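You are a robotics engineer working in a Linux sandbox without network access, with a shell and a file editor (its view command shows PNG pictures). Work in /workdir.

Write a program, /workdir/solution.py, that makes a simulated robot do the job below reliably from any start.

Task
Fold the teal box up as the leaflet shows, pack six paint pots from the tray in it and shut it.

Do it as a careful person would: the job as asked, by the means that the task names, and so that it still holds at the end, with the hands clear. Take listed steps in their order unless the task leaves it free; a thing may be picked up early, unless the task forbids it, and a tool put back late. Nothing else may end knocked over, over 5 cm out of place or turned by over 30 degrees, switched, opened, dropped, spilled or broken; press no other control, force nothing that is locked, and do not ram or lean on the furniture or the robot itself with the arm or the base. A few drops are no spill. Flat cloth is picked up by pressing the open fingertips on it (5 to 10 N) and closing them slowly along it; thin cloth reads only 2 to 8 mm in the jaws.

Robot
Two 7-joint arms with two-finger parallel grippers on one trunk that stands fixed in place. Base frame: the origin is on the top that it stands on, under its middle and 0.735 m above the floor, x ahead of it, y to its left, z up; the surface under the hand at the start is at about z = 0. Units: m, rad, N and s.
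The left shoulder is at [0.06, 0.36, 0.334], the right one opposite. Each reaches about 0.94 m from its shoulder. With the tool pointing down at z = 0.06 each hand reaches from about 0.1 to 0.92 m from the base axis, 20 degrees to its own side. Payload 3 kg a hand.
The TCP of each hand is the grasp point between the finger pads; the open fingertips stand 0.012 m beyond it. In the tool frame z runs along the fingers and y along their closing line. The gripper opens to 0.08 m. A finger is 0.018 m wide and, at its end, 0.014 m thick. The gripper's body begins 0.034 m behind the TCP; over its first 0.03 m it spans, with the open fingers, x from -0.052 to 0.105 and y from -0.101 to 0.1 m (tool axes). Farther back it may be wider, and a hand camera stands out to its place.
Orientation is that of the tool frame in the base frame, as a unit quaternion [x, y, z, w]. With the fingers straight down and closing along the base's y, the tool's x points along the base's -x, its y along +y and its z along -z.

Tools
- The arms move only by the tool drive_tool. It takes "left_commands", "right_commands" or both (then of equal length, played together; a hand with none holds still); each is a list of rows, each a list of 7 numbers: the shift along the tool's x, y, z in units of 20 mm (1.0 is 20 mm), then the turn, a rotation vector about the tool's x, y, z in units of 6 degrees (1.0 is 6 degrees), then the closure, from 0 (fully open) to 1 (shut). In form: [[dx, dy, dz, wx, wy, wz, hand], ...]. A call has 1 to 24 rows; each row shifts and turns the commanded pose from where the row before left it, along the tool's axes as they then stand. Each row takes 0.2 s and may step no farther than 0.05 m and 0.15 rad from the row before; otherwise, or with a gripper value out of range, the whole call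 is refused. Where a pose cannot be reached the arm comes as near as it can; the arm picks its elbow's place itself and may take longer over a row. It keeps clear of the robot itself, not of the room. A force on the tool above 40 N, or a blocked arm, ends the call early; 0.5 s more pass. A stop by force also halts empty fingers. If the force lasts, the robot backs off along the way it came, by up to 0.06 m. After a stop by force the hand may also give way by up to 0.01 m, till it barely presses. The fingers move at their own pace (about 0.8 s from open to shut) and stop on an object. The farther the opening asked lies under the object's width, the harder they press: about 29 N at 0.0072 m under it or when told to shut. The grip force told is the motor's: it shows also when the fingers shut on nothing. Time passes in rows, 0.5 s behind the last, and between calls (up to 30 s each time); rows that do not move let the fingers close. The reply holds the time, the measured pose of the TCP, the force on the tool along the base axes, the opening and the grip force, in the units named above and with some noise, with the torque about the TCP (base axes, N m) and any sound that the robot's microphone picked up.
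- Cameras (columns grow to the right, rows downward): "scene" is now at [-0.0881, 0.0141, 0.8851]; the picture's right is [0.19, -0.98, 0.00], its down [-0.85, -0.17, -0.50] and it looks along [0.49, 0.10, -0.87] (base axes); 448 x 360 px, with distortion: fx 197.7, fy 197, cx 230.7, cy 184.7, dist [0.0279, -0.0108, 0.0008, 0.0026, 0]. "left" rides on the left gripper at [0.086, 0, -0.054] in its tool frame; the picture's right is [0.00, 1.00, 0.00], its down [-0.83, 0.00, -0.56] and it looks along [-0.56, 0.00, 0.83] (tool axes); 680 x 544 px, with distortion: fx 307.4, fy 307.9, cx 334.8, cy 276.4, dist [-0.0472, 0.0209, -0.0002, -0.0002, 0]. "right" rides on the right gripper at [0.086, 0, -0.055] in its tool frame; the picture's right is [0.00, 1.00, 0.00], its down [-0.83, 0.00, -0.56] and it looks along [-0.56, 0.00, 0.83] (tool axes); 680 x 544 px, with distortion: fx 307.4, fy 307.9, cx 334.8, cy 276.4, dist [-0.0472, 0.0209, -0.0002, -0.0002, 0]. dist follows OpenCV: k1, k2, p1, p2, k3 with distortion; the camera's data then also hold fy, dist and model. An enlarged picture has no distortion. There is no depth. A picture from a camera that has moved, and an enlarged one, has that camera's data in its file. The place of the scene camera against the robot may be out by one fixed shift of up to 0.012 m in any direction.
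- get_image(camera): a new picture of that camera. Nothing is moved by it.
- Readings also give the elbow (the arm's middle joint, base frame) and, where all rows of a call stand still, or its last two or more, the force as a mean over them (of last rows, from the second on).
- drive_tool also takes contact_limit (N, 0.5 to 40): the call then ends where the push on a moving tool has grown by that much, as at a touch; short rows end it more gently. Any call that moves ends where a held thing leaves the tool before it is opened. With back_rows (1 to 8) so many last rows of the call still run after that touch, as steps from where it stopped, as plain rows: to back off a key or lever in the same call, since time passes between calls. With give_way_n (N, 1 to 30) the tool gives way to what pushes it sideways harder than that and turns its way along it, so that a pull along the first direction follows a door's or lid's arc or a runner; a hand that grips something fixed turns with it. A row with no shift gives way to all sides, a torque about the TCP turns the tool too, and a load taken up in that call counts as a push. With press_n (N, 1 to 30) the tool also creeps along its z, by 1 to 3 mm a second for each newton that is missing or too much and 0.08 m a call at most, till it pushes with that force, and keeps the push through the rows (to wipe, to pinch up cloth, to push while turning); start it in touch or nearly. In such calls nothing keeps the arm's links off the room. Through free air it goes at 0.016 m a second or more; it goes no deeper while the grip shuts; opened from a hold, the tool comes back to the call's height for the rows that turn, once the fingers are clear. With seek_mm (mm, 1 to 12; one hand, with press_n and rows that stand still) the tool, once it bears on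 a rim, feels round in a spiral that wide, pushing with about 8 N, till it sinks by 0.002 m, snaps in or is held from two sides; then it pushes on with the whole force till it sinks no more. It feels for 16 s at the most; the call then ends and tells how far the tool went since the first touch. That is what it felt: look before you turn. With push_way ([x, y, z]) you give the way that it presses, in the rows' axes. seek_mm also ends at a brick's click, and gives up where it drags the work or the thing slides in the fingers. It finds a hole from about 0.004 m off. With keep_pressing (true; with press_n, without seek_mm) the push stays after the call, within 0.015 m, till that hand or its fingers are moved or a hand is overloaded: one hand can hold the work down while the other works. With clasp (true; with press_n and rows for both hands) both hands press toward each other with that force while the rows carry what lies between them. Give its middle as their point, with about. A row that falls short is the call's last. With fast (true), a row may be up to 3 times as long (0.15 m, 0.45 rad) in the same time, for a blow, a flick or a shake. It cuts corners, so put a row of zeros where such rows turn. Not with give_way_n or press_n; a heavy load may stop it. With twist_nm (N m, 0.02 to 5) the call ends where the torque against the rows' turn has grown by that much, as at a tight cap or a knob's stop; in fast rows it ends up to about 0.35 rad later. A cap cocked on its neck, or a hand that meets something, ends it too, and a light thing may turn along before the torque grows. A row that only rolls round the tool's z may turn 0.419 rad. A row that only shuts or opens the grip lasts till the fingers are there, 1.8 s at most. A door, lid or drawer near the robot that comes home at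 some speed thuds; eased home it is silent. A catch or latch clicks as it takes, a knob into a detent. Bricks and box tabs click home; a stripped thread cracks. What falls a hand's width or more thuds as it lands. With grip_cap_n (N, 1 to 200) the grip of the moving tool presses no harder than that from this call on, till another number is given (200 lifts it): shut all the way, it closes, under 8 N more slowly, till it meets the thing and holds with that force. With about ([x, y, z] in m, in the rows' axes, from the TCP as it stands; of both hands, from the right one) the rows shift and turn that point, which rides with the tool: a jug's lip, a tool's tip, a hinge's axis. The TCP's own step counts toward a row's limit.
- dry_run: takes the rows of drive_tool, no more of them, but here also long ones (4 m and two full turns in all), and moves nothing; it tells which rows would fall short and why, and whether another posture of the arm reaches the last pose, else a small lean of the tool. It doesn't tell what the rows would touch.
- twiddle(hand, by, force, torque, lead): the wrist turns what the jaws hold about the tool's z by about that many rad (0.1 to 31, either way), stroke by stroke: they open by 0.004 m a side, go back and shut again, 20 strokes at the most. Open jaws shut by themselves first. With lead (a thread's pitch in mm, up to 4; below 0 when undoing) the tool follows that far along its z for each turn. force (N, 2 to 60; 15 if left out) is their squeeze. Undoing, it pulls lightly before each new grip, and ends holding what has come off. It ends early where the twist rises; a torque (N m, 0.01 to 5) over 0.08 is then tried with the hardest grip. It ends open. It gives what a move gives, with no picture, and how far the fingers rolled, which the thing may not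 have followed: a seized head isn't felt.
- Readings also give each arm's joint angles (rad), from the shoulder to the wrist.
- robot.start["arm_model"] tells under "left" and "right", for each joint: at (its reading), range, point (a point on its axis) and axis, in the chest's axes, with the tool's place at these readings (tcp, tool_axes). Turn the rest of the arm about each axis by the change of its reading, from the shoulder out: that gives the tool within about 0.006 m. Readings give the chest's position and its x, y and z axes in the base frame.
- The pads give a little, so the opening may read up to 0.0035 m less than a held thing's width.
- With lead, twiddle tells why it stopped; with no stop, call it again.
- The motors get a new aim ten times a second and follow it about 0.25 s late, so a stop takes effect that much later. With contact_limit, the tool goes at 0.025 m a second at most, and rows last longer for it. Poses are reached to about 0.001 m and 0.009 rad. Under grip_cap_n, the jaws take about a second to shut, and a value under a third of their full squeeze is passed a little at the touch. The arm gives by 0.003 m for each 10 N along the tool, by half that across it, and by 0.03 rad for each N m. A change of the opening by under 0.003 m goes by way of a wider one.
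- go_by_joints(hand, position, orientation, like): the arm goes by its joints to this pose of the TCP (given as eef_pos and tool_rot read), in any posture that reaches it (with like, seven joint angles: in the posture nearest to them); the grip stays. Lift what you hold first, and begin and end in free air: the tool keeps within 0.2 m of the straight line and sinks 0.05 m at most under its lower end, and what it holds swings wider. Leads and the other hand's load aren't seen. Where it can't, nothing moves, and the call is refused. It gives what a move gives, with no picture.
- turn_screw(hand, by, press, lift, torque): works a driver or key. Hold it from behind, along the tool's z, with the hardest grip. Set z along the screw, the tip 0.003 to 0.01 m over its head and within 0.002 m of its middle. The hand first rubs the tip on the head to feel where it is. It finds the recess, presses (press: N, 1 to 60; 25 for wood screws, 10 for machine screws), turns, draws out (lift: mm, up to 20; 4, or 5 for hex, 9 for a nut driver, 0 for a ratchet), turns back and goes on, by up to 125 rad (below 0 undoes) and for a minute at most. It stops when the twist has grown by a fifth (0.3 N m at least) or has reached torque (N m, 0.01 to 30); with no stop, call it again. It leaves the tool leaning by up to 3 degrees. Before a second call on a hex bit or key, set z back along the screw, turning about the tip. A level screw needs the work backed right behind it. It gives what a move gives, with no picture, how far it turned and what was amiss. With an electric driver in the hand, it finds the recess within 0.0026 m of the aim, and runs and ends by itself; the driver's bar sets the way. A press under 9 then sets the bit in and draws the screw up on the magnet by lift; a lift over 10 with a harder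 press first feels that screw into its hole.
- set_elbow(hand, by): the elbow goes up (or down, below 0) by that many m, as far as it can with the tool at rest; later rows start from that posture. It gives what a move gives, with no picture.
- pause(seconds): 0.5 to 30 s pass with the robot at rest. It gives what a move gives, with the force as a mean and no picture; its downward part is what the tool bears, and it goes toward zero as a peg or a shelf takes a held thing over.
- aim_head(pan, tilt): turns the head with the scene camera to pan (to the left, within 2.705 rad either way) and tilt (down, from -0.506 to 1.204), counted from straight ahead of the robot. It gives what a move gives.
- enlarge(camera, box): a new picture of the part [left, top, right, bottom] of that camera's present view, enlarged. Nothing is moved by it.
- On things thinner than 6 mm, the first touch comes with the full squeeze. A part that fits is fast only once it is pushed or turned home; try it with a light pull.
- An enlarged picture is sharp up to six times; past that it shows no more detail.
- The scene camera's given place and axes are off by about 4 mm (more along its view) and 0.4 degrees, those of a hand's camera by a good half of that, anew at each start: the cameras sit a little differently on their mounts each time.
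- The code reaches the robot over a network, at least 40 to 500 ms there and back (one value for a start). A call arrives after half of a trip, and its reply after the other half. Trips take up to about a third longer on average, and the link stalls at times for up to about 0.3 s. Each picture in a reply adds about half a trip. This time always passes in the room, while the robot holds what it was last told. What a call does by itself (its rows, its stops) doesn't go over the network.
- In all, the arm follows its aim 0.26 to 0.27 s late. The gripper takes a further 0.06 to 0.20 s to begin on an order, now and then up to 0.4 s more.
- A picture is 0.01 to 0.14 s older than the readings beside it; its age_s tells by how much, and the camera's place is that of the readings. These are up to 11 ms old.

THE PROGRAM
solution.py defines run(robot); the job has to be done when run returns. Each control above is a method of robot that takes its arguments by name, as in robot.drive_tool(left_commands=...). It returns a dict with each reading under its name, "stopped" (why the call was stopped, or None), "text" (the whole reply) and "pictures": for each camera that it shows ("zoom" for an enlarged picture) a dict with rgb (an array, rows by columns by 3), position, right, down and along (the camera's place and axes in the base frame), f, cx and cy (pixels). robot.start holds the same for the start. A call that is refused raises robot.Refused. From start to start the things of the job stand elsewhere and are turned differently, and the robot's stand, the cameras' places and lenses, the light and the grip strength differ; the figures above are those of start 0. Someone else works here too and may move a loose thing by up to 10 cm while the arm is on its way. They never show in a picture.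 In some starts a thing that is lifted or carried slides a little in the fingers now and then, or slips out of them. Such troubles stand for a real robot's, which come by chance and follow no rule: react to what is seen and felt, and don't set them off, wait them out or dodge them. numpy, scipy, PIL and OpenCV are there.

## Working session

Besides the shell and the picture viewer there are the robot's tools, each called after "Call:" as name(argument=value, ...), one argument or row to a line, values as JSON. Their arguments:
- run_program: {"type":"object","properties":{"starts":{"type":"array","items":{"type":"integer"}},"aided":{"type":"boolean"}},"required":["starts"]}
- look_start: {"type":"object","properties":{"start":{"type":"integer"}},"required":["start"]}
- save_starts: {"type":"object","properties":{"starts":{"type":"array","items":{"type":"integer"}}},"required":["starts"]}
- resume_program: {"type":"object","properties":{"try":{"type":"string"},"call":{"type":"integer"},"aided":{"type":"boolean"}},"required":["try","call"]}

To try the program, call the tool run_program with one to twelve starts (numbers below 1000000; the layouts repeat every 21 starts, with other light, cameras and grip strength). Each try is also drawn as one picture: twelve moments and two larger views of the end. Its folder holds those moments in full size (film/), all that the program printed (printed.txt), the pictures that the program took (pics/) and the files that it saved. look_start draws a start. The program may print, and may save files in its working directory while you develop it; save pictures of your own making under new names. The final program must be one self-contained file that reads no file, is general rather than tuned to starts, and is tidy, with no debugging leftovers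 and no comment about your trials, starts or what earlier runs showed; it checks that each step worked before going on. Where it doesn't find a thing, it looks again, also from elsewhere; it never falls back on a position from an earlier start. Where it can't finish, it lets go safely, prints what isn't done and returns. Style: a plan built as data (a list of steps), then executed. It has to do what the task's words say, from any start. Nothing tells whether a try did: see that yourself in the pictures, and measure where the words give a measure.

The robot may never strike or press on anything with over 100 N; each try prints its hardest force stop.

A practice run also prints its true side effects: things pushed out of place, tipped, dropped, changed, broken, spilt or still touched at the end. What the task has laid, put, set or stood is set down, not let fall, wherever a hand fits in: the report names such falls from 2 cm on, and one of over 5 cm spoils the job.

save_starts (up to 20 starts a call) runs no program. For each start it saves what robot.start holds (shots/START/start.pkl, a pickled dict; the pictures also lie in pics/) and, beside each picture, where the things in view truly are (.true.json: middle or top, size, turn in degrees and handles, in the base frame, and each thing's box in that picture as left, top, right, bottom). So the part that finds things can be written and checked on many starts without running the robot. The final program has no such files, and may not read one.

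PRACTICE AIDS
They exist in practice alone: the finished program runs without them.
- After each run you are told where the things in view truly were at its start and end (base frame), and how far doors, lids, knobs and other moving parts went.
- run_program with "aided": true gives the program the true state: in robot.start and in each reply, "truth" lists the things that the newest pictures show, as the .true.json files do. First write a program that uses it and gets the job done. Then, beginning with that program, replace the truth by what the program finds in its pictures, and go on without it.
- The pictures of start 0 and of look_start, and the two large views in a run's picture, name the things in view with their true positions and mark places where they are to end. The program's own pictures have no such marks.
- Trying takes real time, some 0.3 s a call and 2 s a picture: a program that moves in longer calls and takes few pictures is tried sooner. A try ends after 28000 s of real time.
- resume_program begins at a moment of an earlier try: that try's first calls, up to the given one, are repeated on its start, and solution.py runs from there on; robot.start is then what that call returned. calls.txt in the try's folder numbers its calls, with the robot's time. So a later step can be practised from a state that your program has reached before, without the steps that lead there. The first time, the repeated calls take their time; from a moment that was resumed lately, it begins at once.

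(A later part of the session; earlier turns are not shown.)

Call:
run_program(
  starts=[42,44,55,47,59,60,61,63,66,70,72,74],
  aided=true,
)

```text
start 42: the program ran to its end; ended at 1553 s after 902 calls; force stops 0; side effects: none; picture: runs/091_start42/film.png
truly, at the start (base frame, m): teal box middle [0.14, 0.191, 0.002], turned -61.0 degrees; paint pot middle [0.276, -0.193, 0.018], turned -148.0 degrees; teal box inside top [0.142, 0.191, 0.003], turned -61.0 degrees; paint pot middle [0.221, -0.232, 0.018], turned -134.0 degrees; paint pot middle [0.18, -0.175, 0.018], turned -162.0 degrees; paint pot middle [0.195, -0.079, 0.018], turned -164.0 degrees; paint pot middle [0.139, -0.119, 0.018], turned -150.0 degrees; paint pot middle [0.235, -0.136, 0.018], turned -136.0 degrees; box leaflet middle [0.599, 0.201, 0.133], turned -91.0 degrees; folded blue t-shirt middle [0.325, -0.517, 0.031], turned -89.0 degrees; folded green t-shirt middle [0.328, -0.513, 0.01], turned -91.0 degrees; teal box right lid wing middle [0.366, 0.201, 0.002], turned to 0.0 degrees (shut 90.0, open 0.0)
truly, at the end (base frame, m): teal box middle [0.349, 0.056, 0.002], turned -22.0 degrees; folded blue t-shirt middle [0.325, -0.517, 0.031], turned -89.0 degrees; folded green t-shirt middle [0.328, -0.513, 0.01], turned -91.0 degrees; box leaflet middle [0.599, 0.201, 0.133], turned -91.0 degrees
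truly, parts that move: teal box right lid wing turns from 90 (shut) to 0 (open) degrees: 0 at the start, 0 to 164.2 on the way, 88.9 at the end; teal box left lid wing turns from 90 (shut) to 0 (open) degrees: 0 at the start, -0.1 to 167.3 on the way, 90.1 at the end; teal box lid flap turns from 90 (shut) to 0 (open) degrees: 0 at the start, 0 to 112.6 on the way, 87.1 at the end; teal box lid turns from 90 (shut) to 0 (open) degrees: 0 at the start, -0.7 to 92.6 on the way, 92.6 at the end; teal box left back ear turns from 90 (shut) to 0 (open) degrees: 0 at the start, -2.7 to 172 on the way, 89.9 at the end; teal box back wall turns from 90 (shut) to 0 (open) degrees: -0 at the start, -1.4 to 87.6 on the way, 87.6 at the end; teal box right back ear turns from 90 (shut) to 0 (open) degrees: 0 at the start, -3.8 to 172 on the way, 89.8 at the end; teal box right side turns from 90 (shut) to 0 (open) degrees: -0 at the start, -0 to 136.5 on the way, 89.3 at the end
Trying to fold up the left wing: the left lid wing stands at only 0 degrees
Trying to fold up the left wing: the left lid wing stands at only 6 degrees

start 44: the program ran to its end; ended at 1957 s after 1106 calls; force stops 2, the hardest at 53 N; side effects: none; picture: runs/091_start44/film.png
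truly, at the start (base frame, m): teal box middle [0.275, 0.22, 0.002], turned -21.0 degrees; paint pot middle [0.133, -0.172, 0.018], turned 76.0 degrees; teal box inside top [0.275, 0.221, 0.003], turned -21.0 degrees; paint pot middle [0.202, -0.184, 0.018], turned 88.0 degrees; paint pot middle [0.271, -0.197, 0.018], turned 60.0 degrees; paint pot middle [0.214, -0.117, 0.018], turned 62.0 degrees; paint pot middle [0.145, -0.105, 0.018], turned 90.0 degrees; paint pot middle [0.283, -0.13, 0.018], turned 74.0 degrees; box leaflet middle [0.554, 0.056, 0.133], turned -107.0 degrees; folded blue t-shirt middle [0.326, -0.467, 0.031], turned -89.0 degrees; folded green t-shirt middle [0.328, -0.463, 0.01], turned -91.0 degrees; teal box right side middle [0.377, 0.181, 0.002], turned to -0.0 degrees (shut 90.0, open 0.0); teal box right front ear middle [0.341, 0.085, 0.002], turned to -0.0 degrees (shut 90.0, open 0.0); teal box right back ear middle [0.413, 0.276, 0.002], turned to 0.0 degrees (shut 90.0, open 0.0); tray middle [0.208, -0.151, 0.005], turned 80.0 degrees; teal box front wall middle [0.238, 0.124, 0.002], turned to -0.0 degrees (shut 90.0, open 0.0)
truly, at the end (base frame, m): teal box middle [0.3, 0.076, 0.002], turned -22.0 degrees; paint pot middle [0.288, 0.121, 0.017], turned -141.0 degrees; teal box inside top [0.301, 0.078, 0.003], turned -22.0 degrees; paint pot middle [0.252, 0.095, 0.017], turned 36.0 degrees; paint pot middle [0.296, 0.078, 0.017], turned 180.0 degrees; paint pot middle [0.261, 0.052, 0.017], turned 76.0 degrees; paint pot middle [0.346, 0.081, 0.017], turned 72.0 degrees; paint pot middle [0.321, 0.042, 0.017], turned 75.0 degrees; folded blue t-shirt middle [0.326, -0.467, 0.031], turned -89.0 degrees; folded green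 t-shirt middle [0.328, -0.463, 0.01], turned -91.0 degrees; teal box lid flap middle [0.357, 0.216, 0.173], turned to 60.9 degrees (shut 90.0, open 0.0); teal box left lid wing middle [0.274, 0.224, 0.099], turned to 88.2 degrees (shut 90.0, open 0.0); teal box lid middle [0.355, 0.21, 0.09], turned to 49.6 degrees (shut 90.0, open 0.0); teal box right lid wing middle [0.423, 0.164, 0.099], turned to 87.1 degrees (shut 90.0, open 0.0); teal box back wall middle [0.338, 0.169, 0.012], turned to 23.2 degrees (shut 90.0, open 0.0); teal box left back ear middle [0.275, 0.164, 0.028], turned to 93.5 degrees (shut 90.0, open 0.0)
truly, parts that move: teal box right side turns from 90 (shut) to 0 (open) degrees: -0 at the start, -0 to 137.4 on the way, 88.6 at the end; teal box right front ear turns from 90 (shut) to 0 (open) degrees: -0 at the start, -5.6 to 143.2 on the way, 89.6 at the end; teal box right back ear turns from 90 (shut) to 0 (open) degrees: 0 at the start, -5.6 to 172 on the way, 93.5 at the end; teal box front wall turns from 90 (shut) to 0 (open) degrees: -0 at the start, -0 to 90.8 on the way, 89.5 at the end; teal box wall top turns from 90 (shut) to 0 (open) degrees: -0 at the start, -0.6 to 85.2 on the way, 79 at the end; teal box lid flap turns from 90 (shut) to 0 (open) degrees: 0 at the start, 0 to 110.9 on the way, 60.9 at the end; teal box lid turns from 90 (shut) to 0 (open) degrees: 0 at the start, -0.7 to 81.8 on the way, 49.6 at the end; teal box left lid wing turns from 90 (shut) to 0 (open) degrees: 0 at the start, -0.1 to 165.6 on the way, 88.2 at the end
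Trying to fold up the left wing: the left lid wing stands at only 0 degrees
Trying to pack pot 3: a pot is not where it was
Trying to shut the lid: stopped in row 1 (left hand): the held thing left the tool; the commanded pose is now the measured one
Trying to shut the lid: stopped in row 5 (left hand): the force on the tool passed its limit at 53 N (the readings are from after the stop); the commanded pose is now the measured one
Trying to shut the lid: stopped in row 23 (left hand): the force on the tool passed its limit at 47 N (the readings are from after the stop); the commanded pose is now the measured one
Trying to shut the lid: the lid stands at only 79 degrees
Trying to take the hands away and see that the box stays shut: the lid stands at only 82 degrees
Trying to take the hands away and see that the box stays shut: the lid stands at only 80 degrees
Trying to take the hands away and see that the box stays shut: the lid stands at only 79 degrees
Trying to take the hands away and see that the box stays shut: the lid stands at only 80 degrees
Trying to take the hands away and see that the box stays shut: the lid stands at only 78 degrees

start 55: the program ran to its end; ended at 1632 s after 935 calls; force stops 3, the hardest at 40 N; side effects: none; picture: runs/091_start55/film.png
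truly, at the start (base frame, m): teal box middle [0.054, 0.179, 0.002], turned -91.0 degrees; paint pot middle [0.248, -0.069, 0.018], turned 99.0 degrees; teal box inside top [0.056, 0.179, 0.003], turned -91.0 degrees; paint pot middle [0.181, -0.087, 0.018], turned 87.0 degrees; paint pot middle [0.132, -0.171, 0.018], turned 101.0 degrees; paint pot middle [0.199, -0.153, 0.018], turned 113.0 degrees; paint pot middle [0.113, -0.106, 0.018], turned 115.0 degrees; paint pot middle [0.267, -0.134, 0.018], turned 85.0 degrees; box leaflet middle [0.54, 0.057, 0.133], turned -97.0 degrees; folded blue t-shirt middle [0.275, -0.517, 0.031], turned -89.0 degrees; folded green t-shirt middle [0.278, -0.513, 0.01], turned -91.0 degrees; teal box lid flap middle [0.346, 0.172, 0.002], turned to 0.0 degrees (shut 90.0, open 0.0)
truly, at the end (base frame, m): teal box middle [0.337, 0.128, 0.002], turned -12.0 degrees; teal box lid middle [0.339, 0.135, 0.053], turned to 92.0 degrees (shut 90.0, open 0.0); teal box wall top middle [0.323, 0.056, 0.053], turned to 85.5 degrees (shut 90.0, open 0.0); teal box lid flap middle [0.324, 0.064, 0.033], turned to 87.6 degrees (shut 90.0, open 0.0); teal box inner wall middle [0.323, 0.059, 0.028], turned to 93.6 degrees (shut 90.0, open 0.0); teal box front wall middle [0.322, 0.052, 0.027], turned to 89.4 degrees (shut 90.0, open 0.0); teal box left lid wing middle [0.261, 0.147, 0.034], turned to 92.6 degrees (shut 90.0, open 0.0); teal box left front ear middle [0.269, 0.067, 0.027], turned to 89.6 degrees (shut 90.0, open 0.0); teal box right side middle [0.42, 0.111, 0.027], turned to 89.2 degrees (shut 90.0, open 0.0); teal box left side middle [0.255, 0.145, 0.027], turned to 89.2 degrees (shut 90.0, open 0.0); teal box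 back wall middle [0.353, 0.204, 0.027], turned to 87.5 degrees (shut 90.0, open 0.0); teal box left back ear middle [0.297, 0.211, 0.027], turned to 89.5 degrees (shut 90.0, open 0.0); box leaflet middle [0.54, 0.057, 0.133], turned -97.0 degrees; folded blue t-shirt middle [0.275, -0.517, 0.031], turned -89.0 degrees; folded green t-shirt middle [0.278, -0.513, 0.01], turned -91.0 degrees; tray middle [0.19, -0.12, 0.005], turned 105.0 degrees
truly, parts that move: teal box lid flap turns from 90 (shut) to 0 (open) degrees: 0 at the start, -0.1 to 117.9 on the way, 87.6 at the end; teal box left lid wing turns from 90 (shut) to 0 (open) degrees: 0 at the start, 0 to 172 on the way, 92.6 at the end; teal box left back ear turns from 90 (shut) to 0 (open) degrees: 0 at the start, -3.5 to 171.3 on the way, 89.5 at the end; teal box right lid wing turns from 90 (shut) to 0 (open) degrees: 0 at the start, 0 to 165.9 on the way, 89.1 at the end; teal box lid turns from 90 (shut) to 0 (open) degrees: 0 at the start, -0.8 to 92 on the way, 92 at the end; teal box back wall turns from 90 (shut) to 0 (open) degrees: -0 at the start, -0.7 to 87.5 on the way, 87.5 at the end; teal box right back ear turns from 90 (shut) to 0 (open) degrees: 0 at the start, -7 to 172 on the way, 89.5 at the end; teal box right side turns from 90 (shut) to 0 (open) degrees: -0 at the start, -0 to 138.1 on the way, 89.2 at the end

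start 47: the program ran to its end; ended at 1780 s after 1075 calls; force stops 0; side effects: none; picture: runs/091_start47/film.png
truly, at the start (base frame, m): teal box middle [0.141, 0.18, 0.002], turned -93.0 degrees; paint pot middle [0.105, -0.131, 0.018], turned -108.0 degrees; teal box inside top [0.143, 0.18, 0.003], turned -93.0 degrees; paint pot middle [0.255, -0.093, 0.018], turned -106.0 degrees; paint pot middle [0.173, -0.145, 0.018], turned -120.0 degrees; paint pot middle [0.242, -0.159, 0.018], turned -92.0 degrees; paint pot middle [0.118, -0.065, 0.018], turned -122.0 degrees; paint pot middle [0.187, -0.079, 0.018], turned -94.0 degrees; box leaflet middle [0.565, 0.191, 0.133], turned -77.0 degrees; teal box lid flap middle [0.432, 0.163, 0.002], turned to 0.0 degrees (shut 90.0, open 0.0); teal box lid middle [0.34, 0.168, 0.002], turned to 0.0 degrees (shut 90.0, open 0.0); teal box left lid wing middle [0.349, 0.267, 0.002], turned to 0.0 degrees (shut 90.0, open 0.0); teal box right lid wing middle [0.337, 0.069, 0.002], turned to 0.0 degrees (shut 90.0, open 0.0); folded blue t-shirt middle [0.275, -0.517, 0.031], turned -89.0 degrees; folded green t-shirt middle [0.278, -0.513, 0.01], turned -91.0 degrees; teal box back wall middle [0.243, 0.174, 0.002], turned to -0.0 degrees (shut 90.0, open 0.0)
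truly, at the end (base frame, m): teal box middle [0.352, 0.208, 0.002], turned 3.0 degrees; folded blue t-shirt middle [0.275, -0.517, 0.031], turned -89.0 degrees; folded green t-shirt middle [0.278, -0.513, 0.01], turned -91.0 degrees; teal box back wall middle [0.348, 0.285, 0.027], turned to 87.6 degrees (shut 90.0, open 0.0); teal box right back ear middle [0.404, 0.284, 0.027], turned to 89.5 degrees (shut 90.0, open 0.0); teal box lid middle [0.352, 0.215, 0.052], turned to 93.1 degrees (shut 90.0, open 0.0); teal box right lid wing middle [0.432, 0.216, 0.032], turned to 87.9 degrees (shut 90.0, open 0.0); teal box right side middle [0.436, 0.212, 0.027], turned to 89.4 degrees (shut 90.0, open 0.0); teal box left lid wing middle [0.272, 0.208, 0.032], turned to 89.4 degrees (shut 90.0, open 0.0); teal box left side middle [0.268, 0.204, 0.027], turned to 89.4 degrees (shut 90.0, open 0.0); box leaflet middle [0.566, 0.191, 0.133], turned -77.0 degrees; teal box wall top middle [0.356, 0.134, 0.053], turned to 85.4 degrees (shut 90.0, open 0.0)
truly, parts that move: teal box lid flap turns from 90 (shut) to 0 (open) degrees: 0 at the start, 0 to 116.1 on the way, 86.7 at the end; teal box lid turns from 90 (shut) to 0 (open) degrees: 0 at the start, -1 to 93.1 on the way, 93.1 at the end; teal box left lid wing turns from 90 (shut) to 0 (open) degrees: 0 at the start, 0 to 167.5 on the way, 89.4 at the end; teal box right lid wing turns from 90 (shut) to 0 (open) degrees: 0 at the start, 0 to 162.7 on the way, 87.9 at the end; teal box back wall turns from 90 (shut) to 0 (open) degrees: -0 at the start, -2.8 to 87.6 on the way, 87.6 at the end; teal box left back ear turns from 90 (shut) to 0 (open) degrees: 0 at the start, -2.8 to 172 on the way, 89.5 at the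 end; teal box left side turns from 90 (shut) to 0 (open) degrees: -0 at the start, -0 to 135.9 on the way, 89.4 at the end; teal box right back ear turns from 90 (shut) to 0 (open) degrees: 0 at the start, -4.8 to 172 on the way, 89.5 at the end
Trying to raise the front wall: the inner wall stands at only 4 degrees
Trying to fold up the right wing: the right lid wing stands at only 11 degrees
Trying to fold up the left wing: the left lid wing stands at only 12 degrees

start 59: the program ran to its end; ended at 1987 s after 1127 calls; force stops 1, the hardest at 48 N; side effects: none; picture: runs/091_start59/film.png
truly, at the start (base frame, m): teal box middle [0.163, 0.136, 0.002], turned -83.0 degrees; paint pot middle [0.158, -0.183, 0.018], turned -159.0 degrees; teal box inside top [0.165, 0.136, 0.003], turned -83.0 degrees; paint pot middle [0.167, -0.086, 0.018], turned -161.0 degrees; paint pot middle [0.255, -0.195, 0.018], turned -145.0 degrees; paint pot middle [0.202, -0.237, 0.018], turned -131.0 degrees; paint pot middle [0.114, -0.128, 0.018], turned -147.0 degrees; paint pot middle [0.211, -0.14, 0.018], turned -133.0 degrees; box leaflet middle [0.609, 0.17, 0.133], turned -83.0 degrees; folded blue t-shirt middle [0.325, -0.467, 0.031], turned -89.0 degrees; teal box lid flap middle [0.453, 0.17, 0.002], turned to 0.0 degrees (shut 90.0, open 0.0); folded green t-shirt middle [0.328, -0.463, 0.01], turned -91.0 degrees; teal box right lid wing middle [0.376, 0.061, 0.002], turned to 0.0 degrees (shut 90.0, open 0.0); teal box lid middle [0.361, 0.159, 0.002], turned to 0.0 degrees (shut 90.0, open 0.0); teal box left lid wing middle [0.353, 0.258, 0.002], turned to 0.0 degrees (shut 90.0, open 0.0); teal box right back ear middle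 [0.277, 0.039, 0.002], turned to 0.0 degrees (shut 90.0, open 0.0)
truly, at the end (base frame, m): teal box middle [0.356, 0.08, 0.002], turned -20.0 degrees; folded blue t-shirt middle [0.325, -0.467, 0.031], turned -89.0 degrees; folded green t-shirt middle [0.328, -0.463, 0.01], turned -91.0 degrees; teal box back wall middle [0.383, 0.154, 0.027], turned to 86.9 degrees (shut 90.0, open 0.0)
truly, parts that move: teal box lid flap turns from 90 (shut) to 0 (open) degrees: 0 at the start, 0 to 113.5 on the way, 92 at the end; teal box right lid wing turns from 90 (shut) to 0 (open) degrees: 0 at the start, 0 to 164 on the way, 87.4 at the end; teal box lid turns from 90 (shut) to 0 (open) degrees: 0 at the start, -0.8 to 85 on the way, 84.9 at the end; teal box left lid wing turns from 90 (shut) to 0 (open) degrees: 0 at the start, 0 to 165.6 on the way, 88.2 at the end; teal box right back ear turns from 90 (shut) to 0 (open) degrees: 0 at the start, -2.2 to 172 on the way, 89.3 at the end; teal box left back ear turns from 90 (shut) to 0 (open) degrees: 0 at the start, -1.2 to 172 on the way, 89.4 at the end; teal box back wall turns from 90 (shut) to 0 (open) degrees: -0 at the start, -0.8 to 86.9 on the way, 86.9 at the end; teal box right side turns from 90 (shut) to 0 (open) degrees: -0 at the start, -0.1 to 135.6 on the way, 88.5 at the end
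Trying to fold up the left wing: the left lid wing stands at only 5 degrees
Trying to shut the lid: stopped in row 11 (left hand): the force on the tool passed its limit at 48 N (the readings are from after the stop); the commanded pose is now the measured one
Trying to shut the lid: not all pots are to be seen standing
Trying to shut the lid: not all pots are to be seen standing
Trying to shut the lid: not all pots are to be seen standing
Trying to shut the lid: not all pots are to be seen standing

start 60: the program ran to its end; ended at 1168 s after 690 calls; force stops 5, the hardest at 40 N; side effects: none; picture: runs/091_start60/film.png
truly, at the start (base frame, m): teal box middle [0.185, 0.139, 0.002], turned -111.0 degrees; paint pot middle [0.181, -0.073, 0.018], turned -22.0 degrees; teal box inside top [0.187, 0.138, 0.003], turned -111.0 degrees; paint pot middle [0.16, -0.14, 0.018], turned -10.0 degrees; paint pot middle [0.203, -0.227, 0.018], turned -24.0 degrees; paint pot middle [0.245, -0.094, 0.018], turned -8.0 degrees; paint pot middle [0.224, -0.161, 0.018], turned -36.0 degrees; paint pot middle [0.138, -0.207, 0.018], turned -38.0 degrees; box leaflet middle [0.618, 0.125, 0.133], turned -85.0 degrees; teal box lid flap middle [0.458, 0.036, 0.002], turned to 0.0 degrees (shut 90.0, open 0.0); folded blue t-shirt middle [0.326, -0.517, 0.031], turned -89.0 degrees; folded green t-shirt middle [0.329, -0.513, 0.01], turned -91.0 degrees; teal box left lid wing middle [0.41, 0.16, 0.002], turned to 0.0 degrees (shut 90.0, open 0.0); teal box lid middle [0.372, 0.068, 0.002], turned to 0.0 degrees (shut 90.0, open 0.0); teal box right lid wing middle [0.339, -0.025, 0.002], turned to 0.0 degrees (shut 90.0, open 0.0); tray middle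 [0.192, -0.15, 0.005], turned -18.0 degrees
truly, at the end (base frame, m): teal box middle [0.373, 0.106, 0.002], turned -1.0 degrees; paint pot middle [0.181, -0.073, 0.018], turned -22.0 degrees; teal box inside top [0.373, 0.108, 0.004], turned -1.0 degrees; paint pot middle [0.16, -0.14, 0.018], turned -10.0 degrees; paint pot middle [0.203, -0.227, 0.018], turned -24.0 degrees; paint pot middle [0.245, -0.094, 0.018], turned -8.0 degrees; paint pot middle [0.224, -0.161, 0.018], turned -36.0 degrees; paint pot middle [0.138, -0.207, 0.018], turned -38.0 degrees; folded blue t-shirt middle [0.326, -0.517, 0.031], turned -89.0 degrees; teal box lid flap middle [0.376, 0.383, 0.045], turned to 57.3 degrees (shut 90.0, open 0.0); folded green t-shirt middle [0.329, -0.513, 0.01], turned -91.0 degrees; teal box left lid wing middle [0.296, 0.305, 0.033], turned to 90.2 degrees (shut 90.0, open 0.0); teal box right lid wing middle [0.455, 0.303, 0.033], turned to 88.9 degrees (shut 90.0, open 0.0); teal box lid middle [0.375, 0.304, 0.014], turned to 11.0 degrees (shut 90.0, open 0.0); teal box back wall middle [0.374, 0.208, 0.002], turned to -1.7 degrees (shut 90.0, open 0.0); teal box left back ear middle [0.318, 0.179, 0.029], turned to 91.1 degrees (shut 90.0, open 0.0)
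truly, parts that move: teal box lid flap turns from 90 (shut) to 0 (open) degrees: 0 at the start, 0 to 112.6 on the way, 57.3 at the end; teal box left lid wing turns from 90 (shut) to 0 (open) degrees: 0 at the start, 0 to 166.2 on the way, 90.2 at the end; teal box lid turns from 90 (shut) to 0 (open) degrees: 0 at the start, -0.2 to 27.4 on the way, 11 at the end; teal box right lid wing turns from 90 (shut) to 0 (open) degrees: 0 at the start, 0 to 164.2 on the way, 88.9 at the end; teal box left side turns from 90 (shut) to 0 (open) degrees: -0 at the start, -0 to 135.9 on the way, 88.8 at the end; teal box left back ear turns from 90 (shut) to 0 (open) degrees: 0 at the start, -1.1 to 170 on the way, 91.1 at the end; teal box left front ear turns from 90 (shut) to 0 (open) degrees: -0 at the start, -2.8 to 143 on the way, 89.6 at the end; teal box back wall turns from 90 (shut) to 0 (open) degrees: -0 at the start, -1.7 to 1.8 on the way, -1.7 at the end
Trying to fold up the left wing: the left lid wing stands at only 6 degrees
Trying to raise the back wall: the back wall stands at only 7 degrees
Trying to raise the back wall: the arms reach it nowhere
Trying to raise the back wall: the arms reach it nowhere
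Trying to raise the back wall: the arms reach it nowhere
Trying to raise the back wall: the arms reach it nowhere

start 61: the program ran to its end; ended at 1279 s after 890 calls; force stops 2, the hardest at 40 N; side effects: none; picture: runs/091_start61/film.png
truly, at the start (base frame, m): teal box middle [0.174, 0.186, 0.002], turned -105.0 degrees; paint pot middle [0.187, -0.062, 0.018], turned 51.0 degrees; teal box inside top [0.176, 0.186, 0.003], turned -105.0 degrees; paint pot middle [0.181, -0.159, 0.018], turned 49.0 degrees; paint pot middle [0.227, -0.212, 0.018], turned 21.0 degrees; paint pot middle [0.135, -0.106, 0.018], turned 37.0 degrees; paint pot middle [0.279, -0.168, 0.018], turned 35.0 degrees; paint pot middle [0.233, -0.115, 0.018], turned 23.0 degrees; box leaflet middle [0.649, 0.111, 0.133], turned -97.0 degrees; teal box lid flap middle [0.456, 0.109, 0.002], turned to 0.0 degrees (shut 90.0, open 0.0); teal box left lid wing middle [0.396, 0.228, 0.002], turned to 0.0 degrees (shut 90.0, open 0.0); teal box lid middle [0.367, 0.133, 0.002], turned to 0.0 degrees (shut 90.0, open 0.0); folded blue t-shirt middle [0.325, -0.467, 0.031], turned -89.0 degrees; teal box right lid wing middle [0.343, 0.037, 0.002], turned to 0.0 degrees (shut 90.0, open 0.0); teal box left back ear middle [0.301, 0.265, 0.002], turned to 0.0 degrees (shut 90.0, open 0.0); folded green t-shirt middle [0.328, -0.463, 0.01], turned -91.0 degrees
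truly, at the end (base frame, m): teal box middle [0.37, 0.12, 0.002], turned -2.0 degrees; folded blue t-shirt middle [0.325, -0.467, 0.031], turned -89.0 degrees; folded green t-shirt middle [0.328, -0.463, 0.01], turned -91.0 degrees; teal box back wall middle [0.373, 0.197, 0.027], turned to 87.5 degrees (shut 90.0, open 0.0); teal box right back ear middle [0.429, 0.191, 0.027], turned to 89.5 degrees (shut 90.0, open 0.0)
truly, parts that move: teal box lid flap turns from 90 (shut) to 0 (open) degrees: 0 at the start, 0 to 110.3 on the way, 87.3 at the end; teal box left lid wing turns from 90 (shut) to 0 (open) degrees: 0 at the start, -0.1 to 166.8 on the way, 88.3 at the end; teal box lid turns from 90 (shut) to 0 (open) degrees: 0 at the start, -0.9 to 92.3 on the way, 92.3 at the end; teal box right lid wing turns from 90 (shut) to 0 (open) degrees: 0 at the start, 0 to 162.9 on the way, 87.8 at the end; teal box left back ear turns from 90 (shut) to 0 (open) degrees: 0 at the start, -0.9 to 172 on the way, 89.5 at the end; teal box left side turns from 90 (shut) to 0 (open) degrees: -0 at the start, -0 to 136.9 on the way, 89.2 at the end; teal box left front ear turns from 90 (shut) to 0 (open) degrees: -0 at the start, -4.7 to 142.8 on the way, 89.6 at the end; teal box back wall turns from 90 (shut) to 0 (open) degrees: -0 at the start, -1.1 to 87.5 on the way, 87.5 at the end
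Trying to raise the front wall: the inner wall stands at only 4 degrees
Trying to fold up the left wing: stopped in row 3 (left hand): the force on the tool passed its limit at 40 N (the readings are from after the stop); the commanded pose is now the measured one

start 63: the program ran to its end; ended at 1193 s after 700 calls; force stops 0; side effects: none; picture: runs/091_start63/film.png
truly, at the start (base frame, m): teal box middle [0.14, 0.191, 0.002], turned -61.0 degrees; paint pot middle [0.276, -0.193, 0.018], turned -148.0 degrees; teal box inside top [0.142, 0.191, 0.003], turned -61.0 degrees; paint pot middle [0.221, -0.232, 0.018], turned -134.0 degrees; paint pot middle [0.18, -0.175, 0.018], turned -162.0 degrees; paint pot middle [0.195, -0.079, 0.018], turned -164.0 degrees; paint pot middle [0.139, -0.119, 0.018], turned -150.0 degrees; paint pot middle [0.235, -0.136, 0.018], turned -136.0 degrees; box leaflet middle [0.599, 0.201, 0.133], turned -91.0 degrees; folded blue t-shirt middle [0.325, -0.517, 0.031], turned -89.0 degrees; folded green t-shirt middle [0.328, -0.513, 0.01], turned -91.0 degrees; tray middle [0.208, -0.156, 0.005], turned -144.0 degrees; teal box right lid wing middle [0.366, 0.201, 0.002], turned to 0.0 degrees (shut 90.0, open 0.0); teal box lid flap middle [0.396, 0.331, 0.002], turned to 0.0 degrees (shut 90.0, open 0.0); teal box lid middle [0.315, 0.286, 0.002], turned to 0.0 degrees (shut 90.0, open 0.0); teal box right back ear middle [0.282, 0.143, 0.002], turned to 0.0 degrees (shut 90.0, open 0.0)
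truly, at the end (base frame, m): teal box middle [0.304, 0.092, 0.002], turned -5.0 degrees; paint pot middle [0.276, -0.193, 0.018], turned -148.0 degrees; teal box inside top [0.304, 0.094, 0.004], turned -5.0 degrees; paint pot middle [0.221, -0.232, 0.018], turned -134.0 degrees; paint pot middle [0.18, -0.175, 0.018], turned -162.0 degrees; paint pot middle [0.195, -0.079, 0.018], turned -164.0 degrees; paint pot middle [0.139, -0.119, 0.018], turned -150.0 degrees; paint pot middle [0.235, -0.136, 0.018], turned -136.0 degrees; folded blue t-shirt middle [0.325, -0.517, 0.031], turned -89.0 degrees; teal box lid flap middle [0.326, 0.368, 0.044], turned to 57.9 degrees (shut 90.0, open 0.0); folded green t-shirt middle [0.328, -0.513, 0.01], turned -91.0 degrees; teal box right lid wing middle [0.4, 0.284, 0.033], turned to 88.3 degrees (shut 90.0, open 0.0); teal box left lid wing middle [0.24, 0.296, 0.033], turned to 89.1 degrees (shut 90.0, open 0.0); teal box lid middle [0.32, 0.29, 0.013], turned to 10.6 degrees (shut 90.0, open 0.0); teal box back wall middle [0.312, 0.194, 0.002], turned to -1.8 degrees (shut 90.0, open 0.0); box leaflet middle [0.599, 0.201, 0.133], turned -91.0 degrees
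truly, parts that move: teal box right lid wing turns from 90 (shut) to 0 (open) degrees: 0 at the start, -0.1 to 163.9 on the way, 88.3 at the end; teal box lid flap turns from 90 (shut) to 0 (open) degrees: 0 at the start, 0 to 114.2 on the way, 57.9 at the end; teal box lid turns from 90 (shut) to 0 (open) degrees: 0 at the start, -0.4 to 26.8 on the way, 10.6 at the end; teal box right back ear turns from 90 (shut) to 0 (open) degrees: 0 at the start, -3.7 to 172 on the way, 93 at the end; teal box left lid wing turns from 90 (shut) to 0 (open) degrees: 0 at the start, 0 to 166.2 on the way, 89.1 at the end; teal box left back ear turns from 90 (shut) to 0 (open) degrees: 0 at the start, -1.1 to 172 on the way, 92.2 at the end; teal box back wall turns from 90 (shut) to 0 (open) degrees: -0 at the start, -1.9 to 1.8 on the way, -1.8 at the end; teal box right side turns from 90 (shut) to 0 (open) degrees: -0 at the start, -0 to 136.4 on the way, 89.2 at the end
Trying to fold up the left wing: the left lid wing stands at only 13 degrees
Trying to raise the back wall: the back wall stands at only 7 degrees
Trying to raise the back wall: the arms reach it nowhere
Trying to raise the back wall: the arms reach it nowhere
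Trying to raise the back wall: the arms reach it nowhere
Trying to raise the back wall: the arms reach it nowhere

start 66: the program ran to its end; ended at 1457 s after 942 calls; force stops 2, the hardest at 40 N; side effects: none; picture: runs/091_start66/film.png
truly, at the start (base frame, m): teal box middle [0.079, 0.175, 0.002], turned -81.0 degrees; paint pot middle [0.134, -0.117, 0.018], turned 25.0 degrees; teal box inside top [0.081, 0.176, 0.003], turned -81.0 degrees; paint pot middle [0.202, -0.24, 0.018], turned 9.0 degrees; paint pot middle [0.228, -0.145, 0.018], turned 11.0 degrees; paint pot middle [0.194, -0.084, 0.018], turned 39.0 degrees; paint pot middle [0.262, -0.207, 0.018], turned 23.0 degrees; paint pot middle [0.168, -0.178, 0.018], turned 37.0 degrees; box leaflet middle [0.589, 0.08, 0.133], turned -90.0 degrees; folded blue t-shirt middle [0.326, -0.517, 0.031], turned -89.0 degrees; folded green t-shirt middle [0.329, -0.513, 0.01], turned -91.0 degrees; teal box lid flap middle [0.367, 0.22, 0.002], turned to 0.0 degrees (shut 90.0, open 0.0); teal box right lid wing middle [0.294, 0.109, 0.002], turned to 0.0 degrees (shut 90.0, open 0.0)
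truly, at the end (base frame, m): teal box middle [0.34, 0.047, 0.002], turned -24.0 degrees; folded blue t-shirt middle [0.326, -0.517, 0.031], turned -89.0 degrees; folded green t-shirt middle [0.329, -0.513, 0.01], turned -91.0 degrees
truly, parts that move: teal box lid flap turns from 90 (shut) to 0 (open) degrees: 0 at the start, 0 to 111.2 on the way, 87.5 at the end; teal box right lid wing turns from 90 (shut) to 0 (open) degrees: 0 at the start, 0 to 165.7 on the way, 88.7 at the end; teal box left lid wing turns from 90 (shut) to 0 (open) degrees: 0 at the start, -0.1 to 165.4 on the way, 88.2 at the end; teal box left back ear turns from 90 (shut) to 0 (open) degrees: 0 at the start, -4.6 to 172 on the way, 92.8 at the end; teal box lid turns from 90 (shut) to 0 (open) degrees: 0 at the start, -0.8 to 92.1 on the way, 92.1 at the end; teal box right back ear turns from 90 (shut) to 0 (open) degrees: 0 at the start, -4.2 to 172 on the way, 92.8 at the end; teal box back wall turns from 90 (shut) to 0 (open) degrees: -0 at the start, -1.4 to 18.4 on the way, 18.3 at the end; teal box right side turns from 90 (shut) to 0 (open) degrees: -0 at the start, -0 to 136.7 on the way, 89.2 at the end
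Trying to shut the lid: stopped in row 4 (right hand): the force on the tool passed its limit at 40 N (the readings are from after the stop); the commanded pose is now the measured one

start 70: the program ran to its end; ended at 1401 s after 908 calls; force stops 0; side effects: none; picture: runs/091_start70/film.png
truly, at the start (base frame, m): teal box middle [0.135, 0.17, 0.002], turned -85.0 degrees; paint pot middle [0.18, -0.121, 0.018], turned 102.0 degrees; teal box inside top [0.136, 0.17, 0.003], turned -85.0 degrees; paint pot middle [0.12, -0.156, 0.018], turned 130.0 degrees; paint pot middle [0.275, -0.144, 0.018], turned 100.0 degrees; paint pot middle [0.154, -0.215, 0.018], turned 116.0 degrees; paint pot middle [0.24, -0.085, 0.018], turned 114.0 degrees; paint pot middle [0.214, -0.179, 0.018], turned 128.0 degrees; box leaflet middle [0.594, 0.032, 0.133], turned -92.0 degrees; folded blue t-shirt middle [0.326, -0.467, 0.031], turned -89.0 degrees; folded green t-shirt middle [0.328, -0.463, 0.01], turned -91.0 degrees; teal box lid flap middle [0.425, 0.196, 0.002], turned to 0.0 degrees (shut 90.0, open 0.0); teal box right lid wing middle [0.345, 0.089, 0.002], turned to 0.0 degrees (shut 90.0, open 0.0); teal box lid middle [0.333, 0.188, 0.002], turned to 0.0 degrees (shut 90.0, open 0.0); tray middle [0.197, -0.15, 0.005], turned 120.0 degrees; teal box right back ear middle [0.246, 0.07, 0.002], turned to 0.0 degrees (shut 90.0, open 0.0)
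truly, at the end (base frame, m): teal box middle [0.309, 0.121, 0.002], turned -4.0 degrees; folded blue t-shirt middle [0.326, -0.467, 0.031], turned -89.0 degrees; folded green t-shirt middle [0.328, -0.463, 0.01], turned -91.0 degrees; teal box back wall middle [0.314, 0.198, 0.027], turned to 87.5 degrees (shut 90.0, open 0.0); teal box right back ear middle [0.369, 0.191, 0.027], turned to 89.4 degrees (shut 90.0, open 0.0)
truly, parts that move: teal box lid flap turns from 90 (shut) to 0 (open) degrees: 0 at the start, 0 to 115.6 on the way, 86.7 at the end; teal box right lid wing turns from 90 (shut) to 0 (open) degrees: 0 at the start, 0 to 165.2 on the way, 88.3 at the end; teal box lid turns from 90 (shut) to 0 (open) degrees: 0 at the start, -0.5 to 93 on the way, 93 at the end; teal box right back ear turns from 90 (shut) to 0 (open) degrees: 0 at the start, -2.8 to 172 on the way, 89.4 at the end; teal box left lid wing turns from 90 (shut) to 0 (open) degrees: 0 at the start, 0 to 165.9 on the way, 88.6 at the end; teal box left back ear turns from 90 (shut) to 0 (open) degrees: 0 at the start, -1.3 to 172 on the way, 89.4 at the end; teal box left side turns from 90 (shut) to 0 (open) degrees: -0 at the start, -0 to 135.3 on the way, 89.4 at the end; teal box back wall turns from 90 (shut) to 0 (open) degrees: -0 at the start, -0.7 to 87.5 on the way, 87.5 at the end
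Trying to fold up the left wing: the left lid wing stands at only 11 degrees

start 72: the program ran to its end; ended at 1084 s after 788 calls; force stops 0; side effects: none; picture: runs/091_start72/film.png
truly, at the start (base frame, m): teal box middle [0.116, 0.189, 0.002], turned -60.0 degrees; paint pot middle [0.263, -0.19, 0.018], turned 65.0 degrees; teal box inside top [0.117, 0.19, 0.003], turned -60.0 degrees; paint pot middle [0.199, -0.116, 0.018], turned 67.0 degrees; paint pot middle [0.269, -0.123, 0.018], turned 79.0 degrees; paint pot middle [0.129, -0.11, 0.018], turned 95.0 degrees; paint pot middle [0.193, -0.184, 0.018], turned 93.0 degrees; paint pot middle [0.123, -0.177, 0.018], turned 81.0 degrees; folded blue t-shirt middle [0.325, -0.467, 0.031], turned -89.0 degrees; box leaflet middle [0.642, 0.19, 0.133], turned -98.0 degrees; folded green t-shirt middle [0.328, -0.463, 0.01], turned -91.0 degrees; teal box right lid wing middle [0.34, 0.204, 0.002], turned to 0.0 degrees (shut 90.0, open 0.0); teal box right back ear middle [0.258, 0.145, 0.002], turned to 0.0 degrees (shut 90.0, open 0.0); tray middle [0.196, -0.15, 0.005], turned 85.0 degrees
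truly, at the end (base frame, m): teal box middle [0.37, 0.121, 0.002], turned -2.0 degrees; folded blue t-shirt middle [0.325, -0.467, 0.031], turned -89.0 degrees; folded green t-shirt middle [0.328, -0.463, 0.01], turned -91.0 degrees; teal box back wall middle [0.373, 0.199, 0.027], turned to 87.5 degrees (shut 90.0, open 0.0); teal box right back ear middle [0.429, 0.193, 0.027], turned to 89.5 degrees (shut 90.0, open 0.0)
truly, parts that move: teal box right lid wing turns from 90 (shut) to 0 (open) degrees: 0 at the start, 0 to 163.3 on the way, 87.8 at the end; teal box right back ear turns from 90 (shut) to 0 (open) degrees: 0 at the start, -2.4 to 172 on the way, 89.5 at the end; teal box lid flap turns from 90 (shut) to 0 (open) degrees: 0 at the start, 0 to 115.4 on the way, 87.3 at the end; teal box left lid wing turns from 90 (shut) to 0 (open) degrees: 0 at the start, 0 to 167.5 on the way, 88.7 at the end; teal box lid turns from 90 (shut) to 0 (open) degrees: 0 at the start, -0.6 to 92.3 on the way, 92.3 at the end; teal box left back ear turns from 90 (shut) to 0 (open) degrees: 0 at the start, -1.1 to 172 on the way, 89.5 at the end; teal box back wall turns from 90 (shut) to 0 (open) degrees: -0 at the start, -0.6 to 87.5 on the way, 87.5 at the end; teal box right side turns from 90 (shut) to 0 (open) degrees: -0 at the start, -0 to 135.7 on the way, 89.2 at the end

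start 74: the program ran to its end; ended at 2209 s after 1025 calls; force stops 0; side effects: none; picture: runs/091_start74/film.png
truly, at the start (base frame, m): teal box middle [0.196, 0.149, 0.002], turned -61.0 degrees; paint pot middle [0.165, -0.119, 0.018], turned -57.0 degrees; teal box inside top [0.197, 0.15, 0.003], turned -61.0 degrees; paint pot middle [0.257, -0.151, 0.018], turned -55.0 degrees; paint pot middle [0.101, -0.149, 0.018], turned -85.0 degrees; paint pot middle [0.13, -0.21, 0.018], turned -71.0 degrees; paint pot middle [0.193, -0.181, 0.018], turned -83.0 degrees; paint pot middle [0.228, -0.09, 0.018], turned -69.0 degrees; box leaflet middle [0.641, 0.166, 0.133], turned -101.0 degrees; folded blue t-shirt middle [0.326, -0.467, 0.031], turned -89.0 degrees; folded green t-shirt middle [0.328, -0.463, 0.01], turned -91.0 degrees; teal box right lid wing middle [0.421, 0.161, 0.002], turned to 0.0 degrees (shut 90.0, open 0.0); teal box right back ear middle [0.338, 0.103, 0.002], turned to 0.0 degrees (shut 90.0, open 0.0); teal box lid flap middle [0.451, 0.291, 0.002], turned to 0.0 degrees (shut 90.0, open 0.0)
truly, at the end (base frame, m): teal box middle [0.368, 0.123, 0.002], turned 0.0 degrees; folded blue t-shirt middle [0.326, -0.467, 0.031], turned -89.0 degrees; folded green t-shirt middle [0.328, -0.463, 0.01], turned -91.0 degrees; teal box back wall middle [0.368, 0.202, 0.027], turned to 86.4 degrees (shut 90.0, open 0.0); teal box lid middle [0.368, 0.133, 0.068], turned to 80.7 degrees (shut 90.0, open 0.0)
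truly, parts that move: teal box right lid wing turns from 90 (shut) to 0 (open) degrees: 0 at the start, 0 to 163.9 on the way, 89.1 at the end; teal box right back ear turns from 90 (shut) to 0 (open) degrees: 0 at the start, -3.6 to 172 on the way, 89.3 at the end; teal box lid flap turns from 90 (shut) to 0 (open) degrees: 0 at the start, 0 to 114.1 on the way, 92.8 at the end; teal box left lid wing turns from 90 (shut) to 0 (open) degrees: 0 at the start, 0 to 168 on the way, 87.9 at the end; teal box left back ear turns from 90 (shut) to 0 (open) degrees: 0 at the start, -4.1 to 172 on the way, 89.3 at the end; teal box lid turns from 90 (shut) to 0 (open) degrees: 0 at the start, -0.6 to 80.7 on the way, 80.7 at the end; teal box back wall turns from 90 (shut) to 0 (open) degrees: -0 at the start, -1.4 to 86.4 on the way, 86.4 at the end; teal box right side turns from 90 (shut) to 0 (open) degrees: -0 at the start, -0 to 136.3 on the way, 89 at the end
Trying to shut the lid: stopped in row 2 (left hand): the held thing left the tool; the commanded pose is now the measured one
Trying to shut the lid: not all pots are to be seen standing
Trying to shut the lid: not all pots are to be seen standing
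Trying to shut the lid: not all pots are to be seen standing
Trying to shut the lid: not all pots are to be seen standing
```

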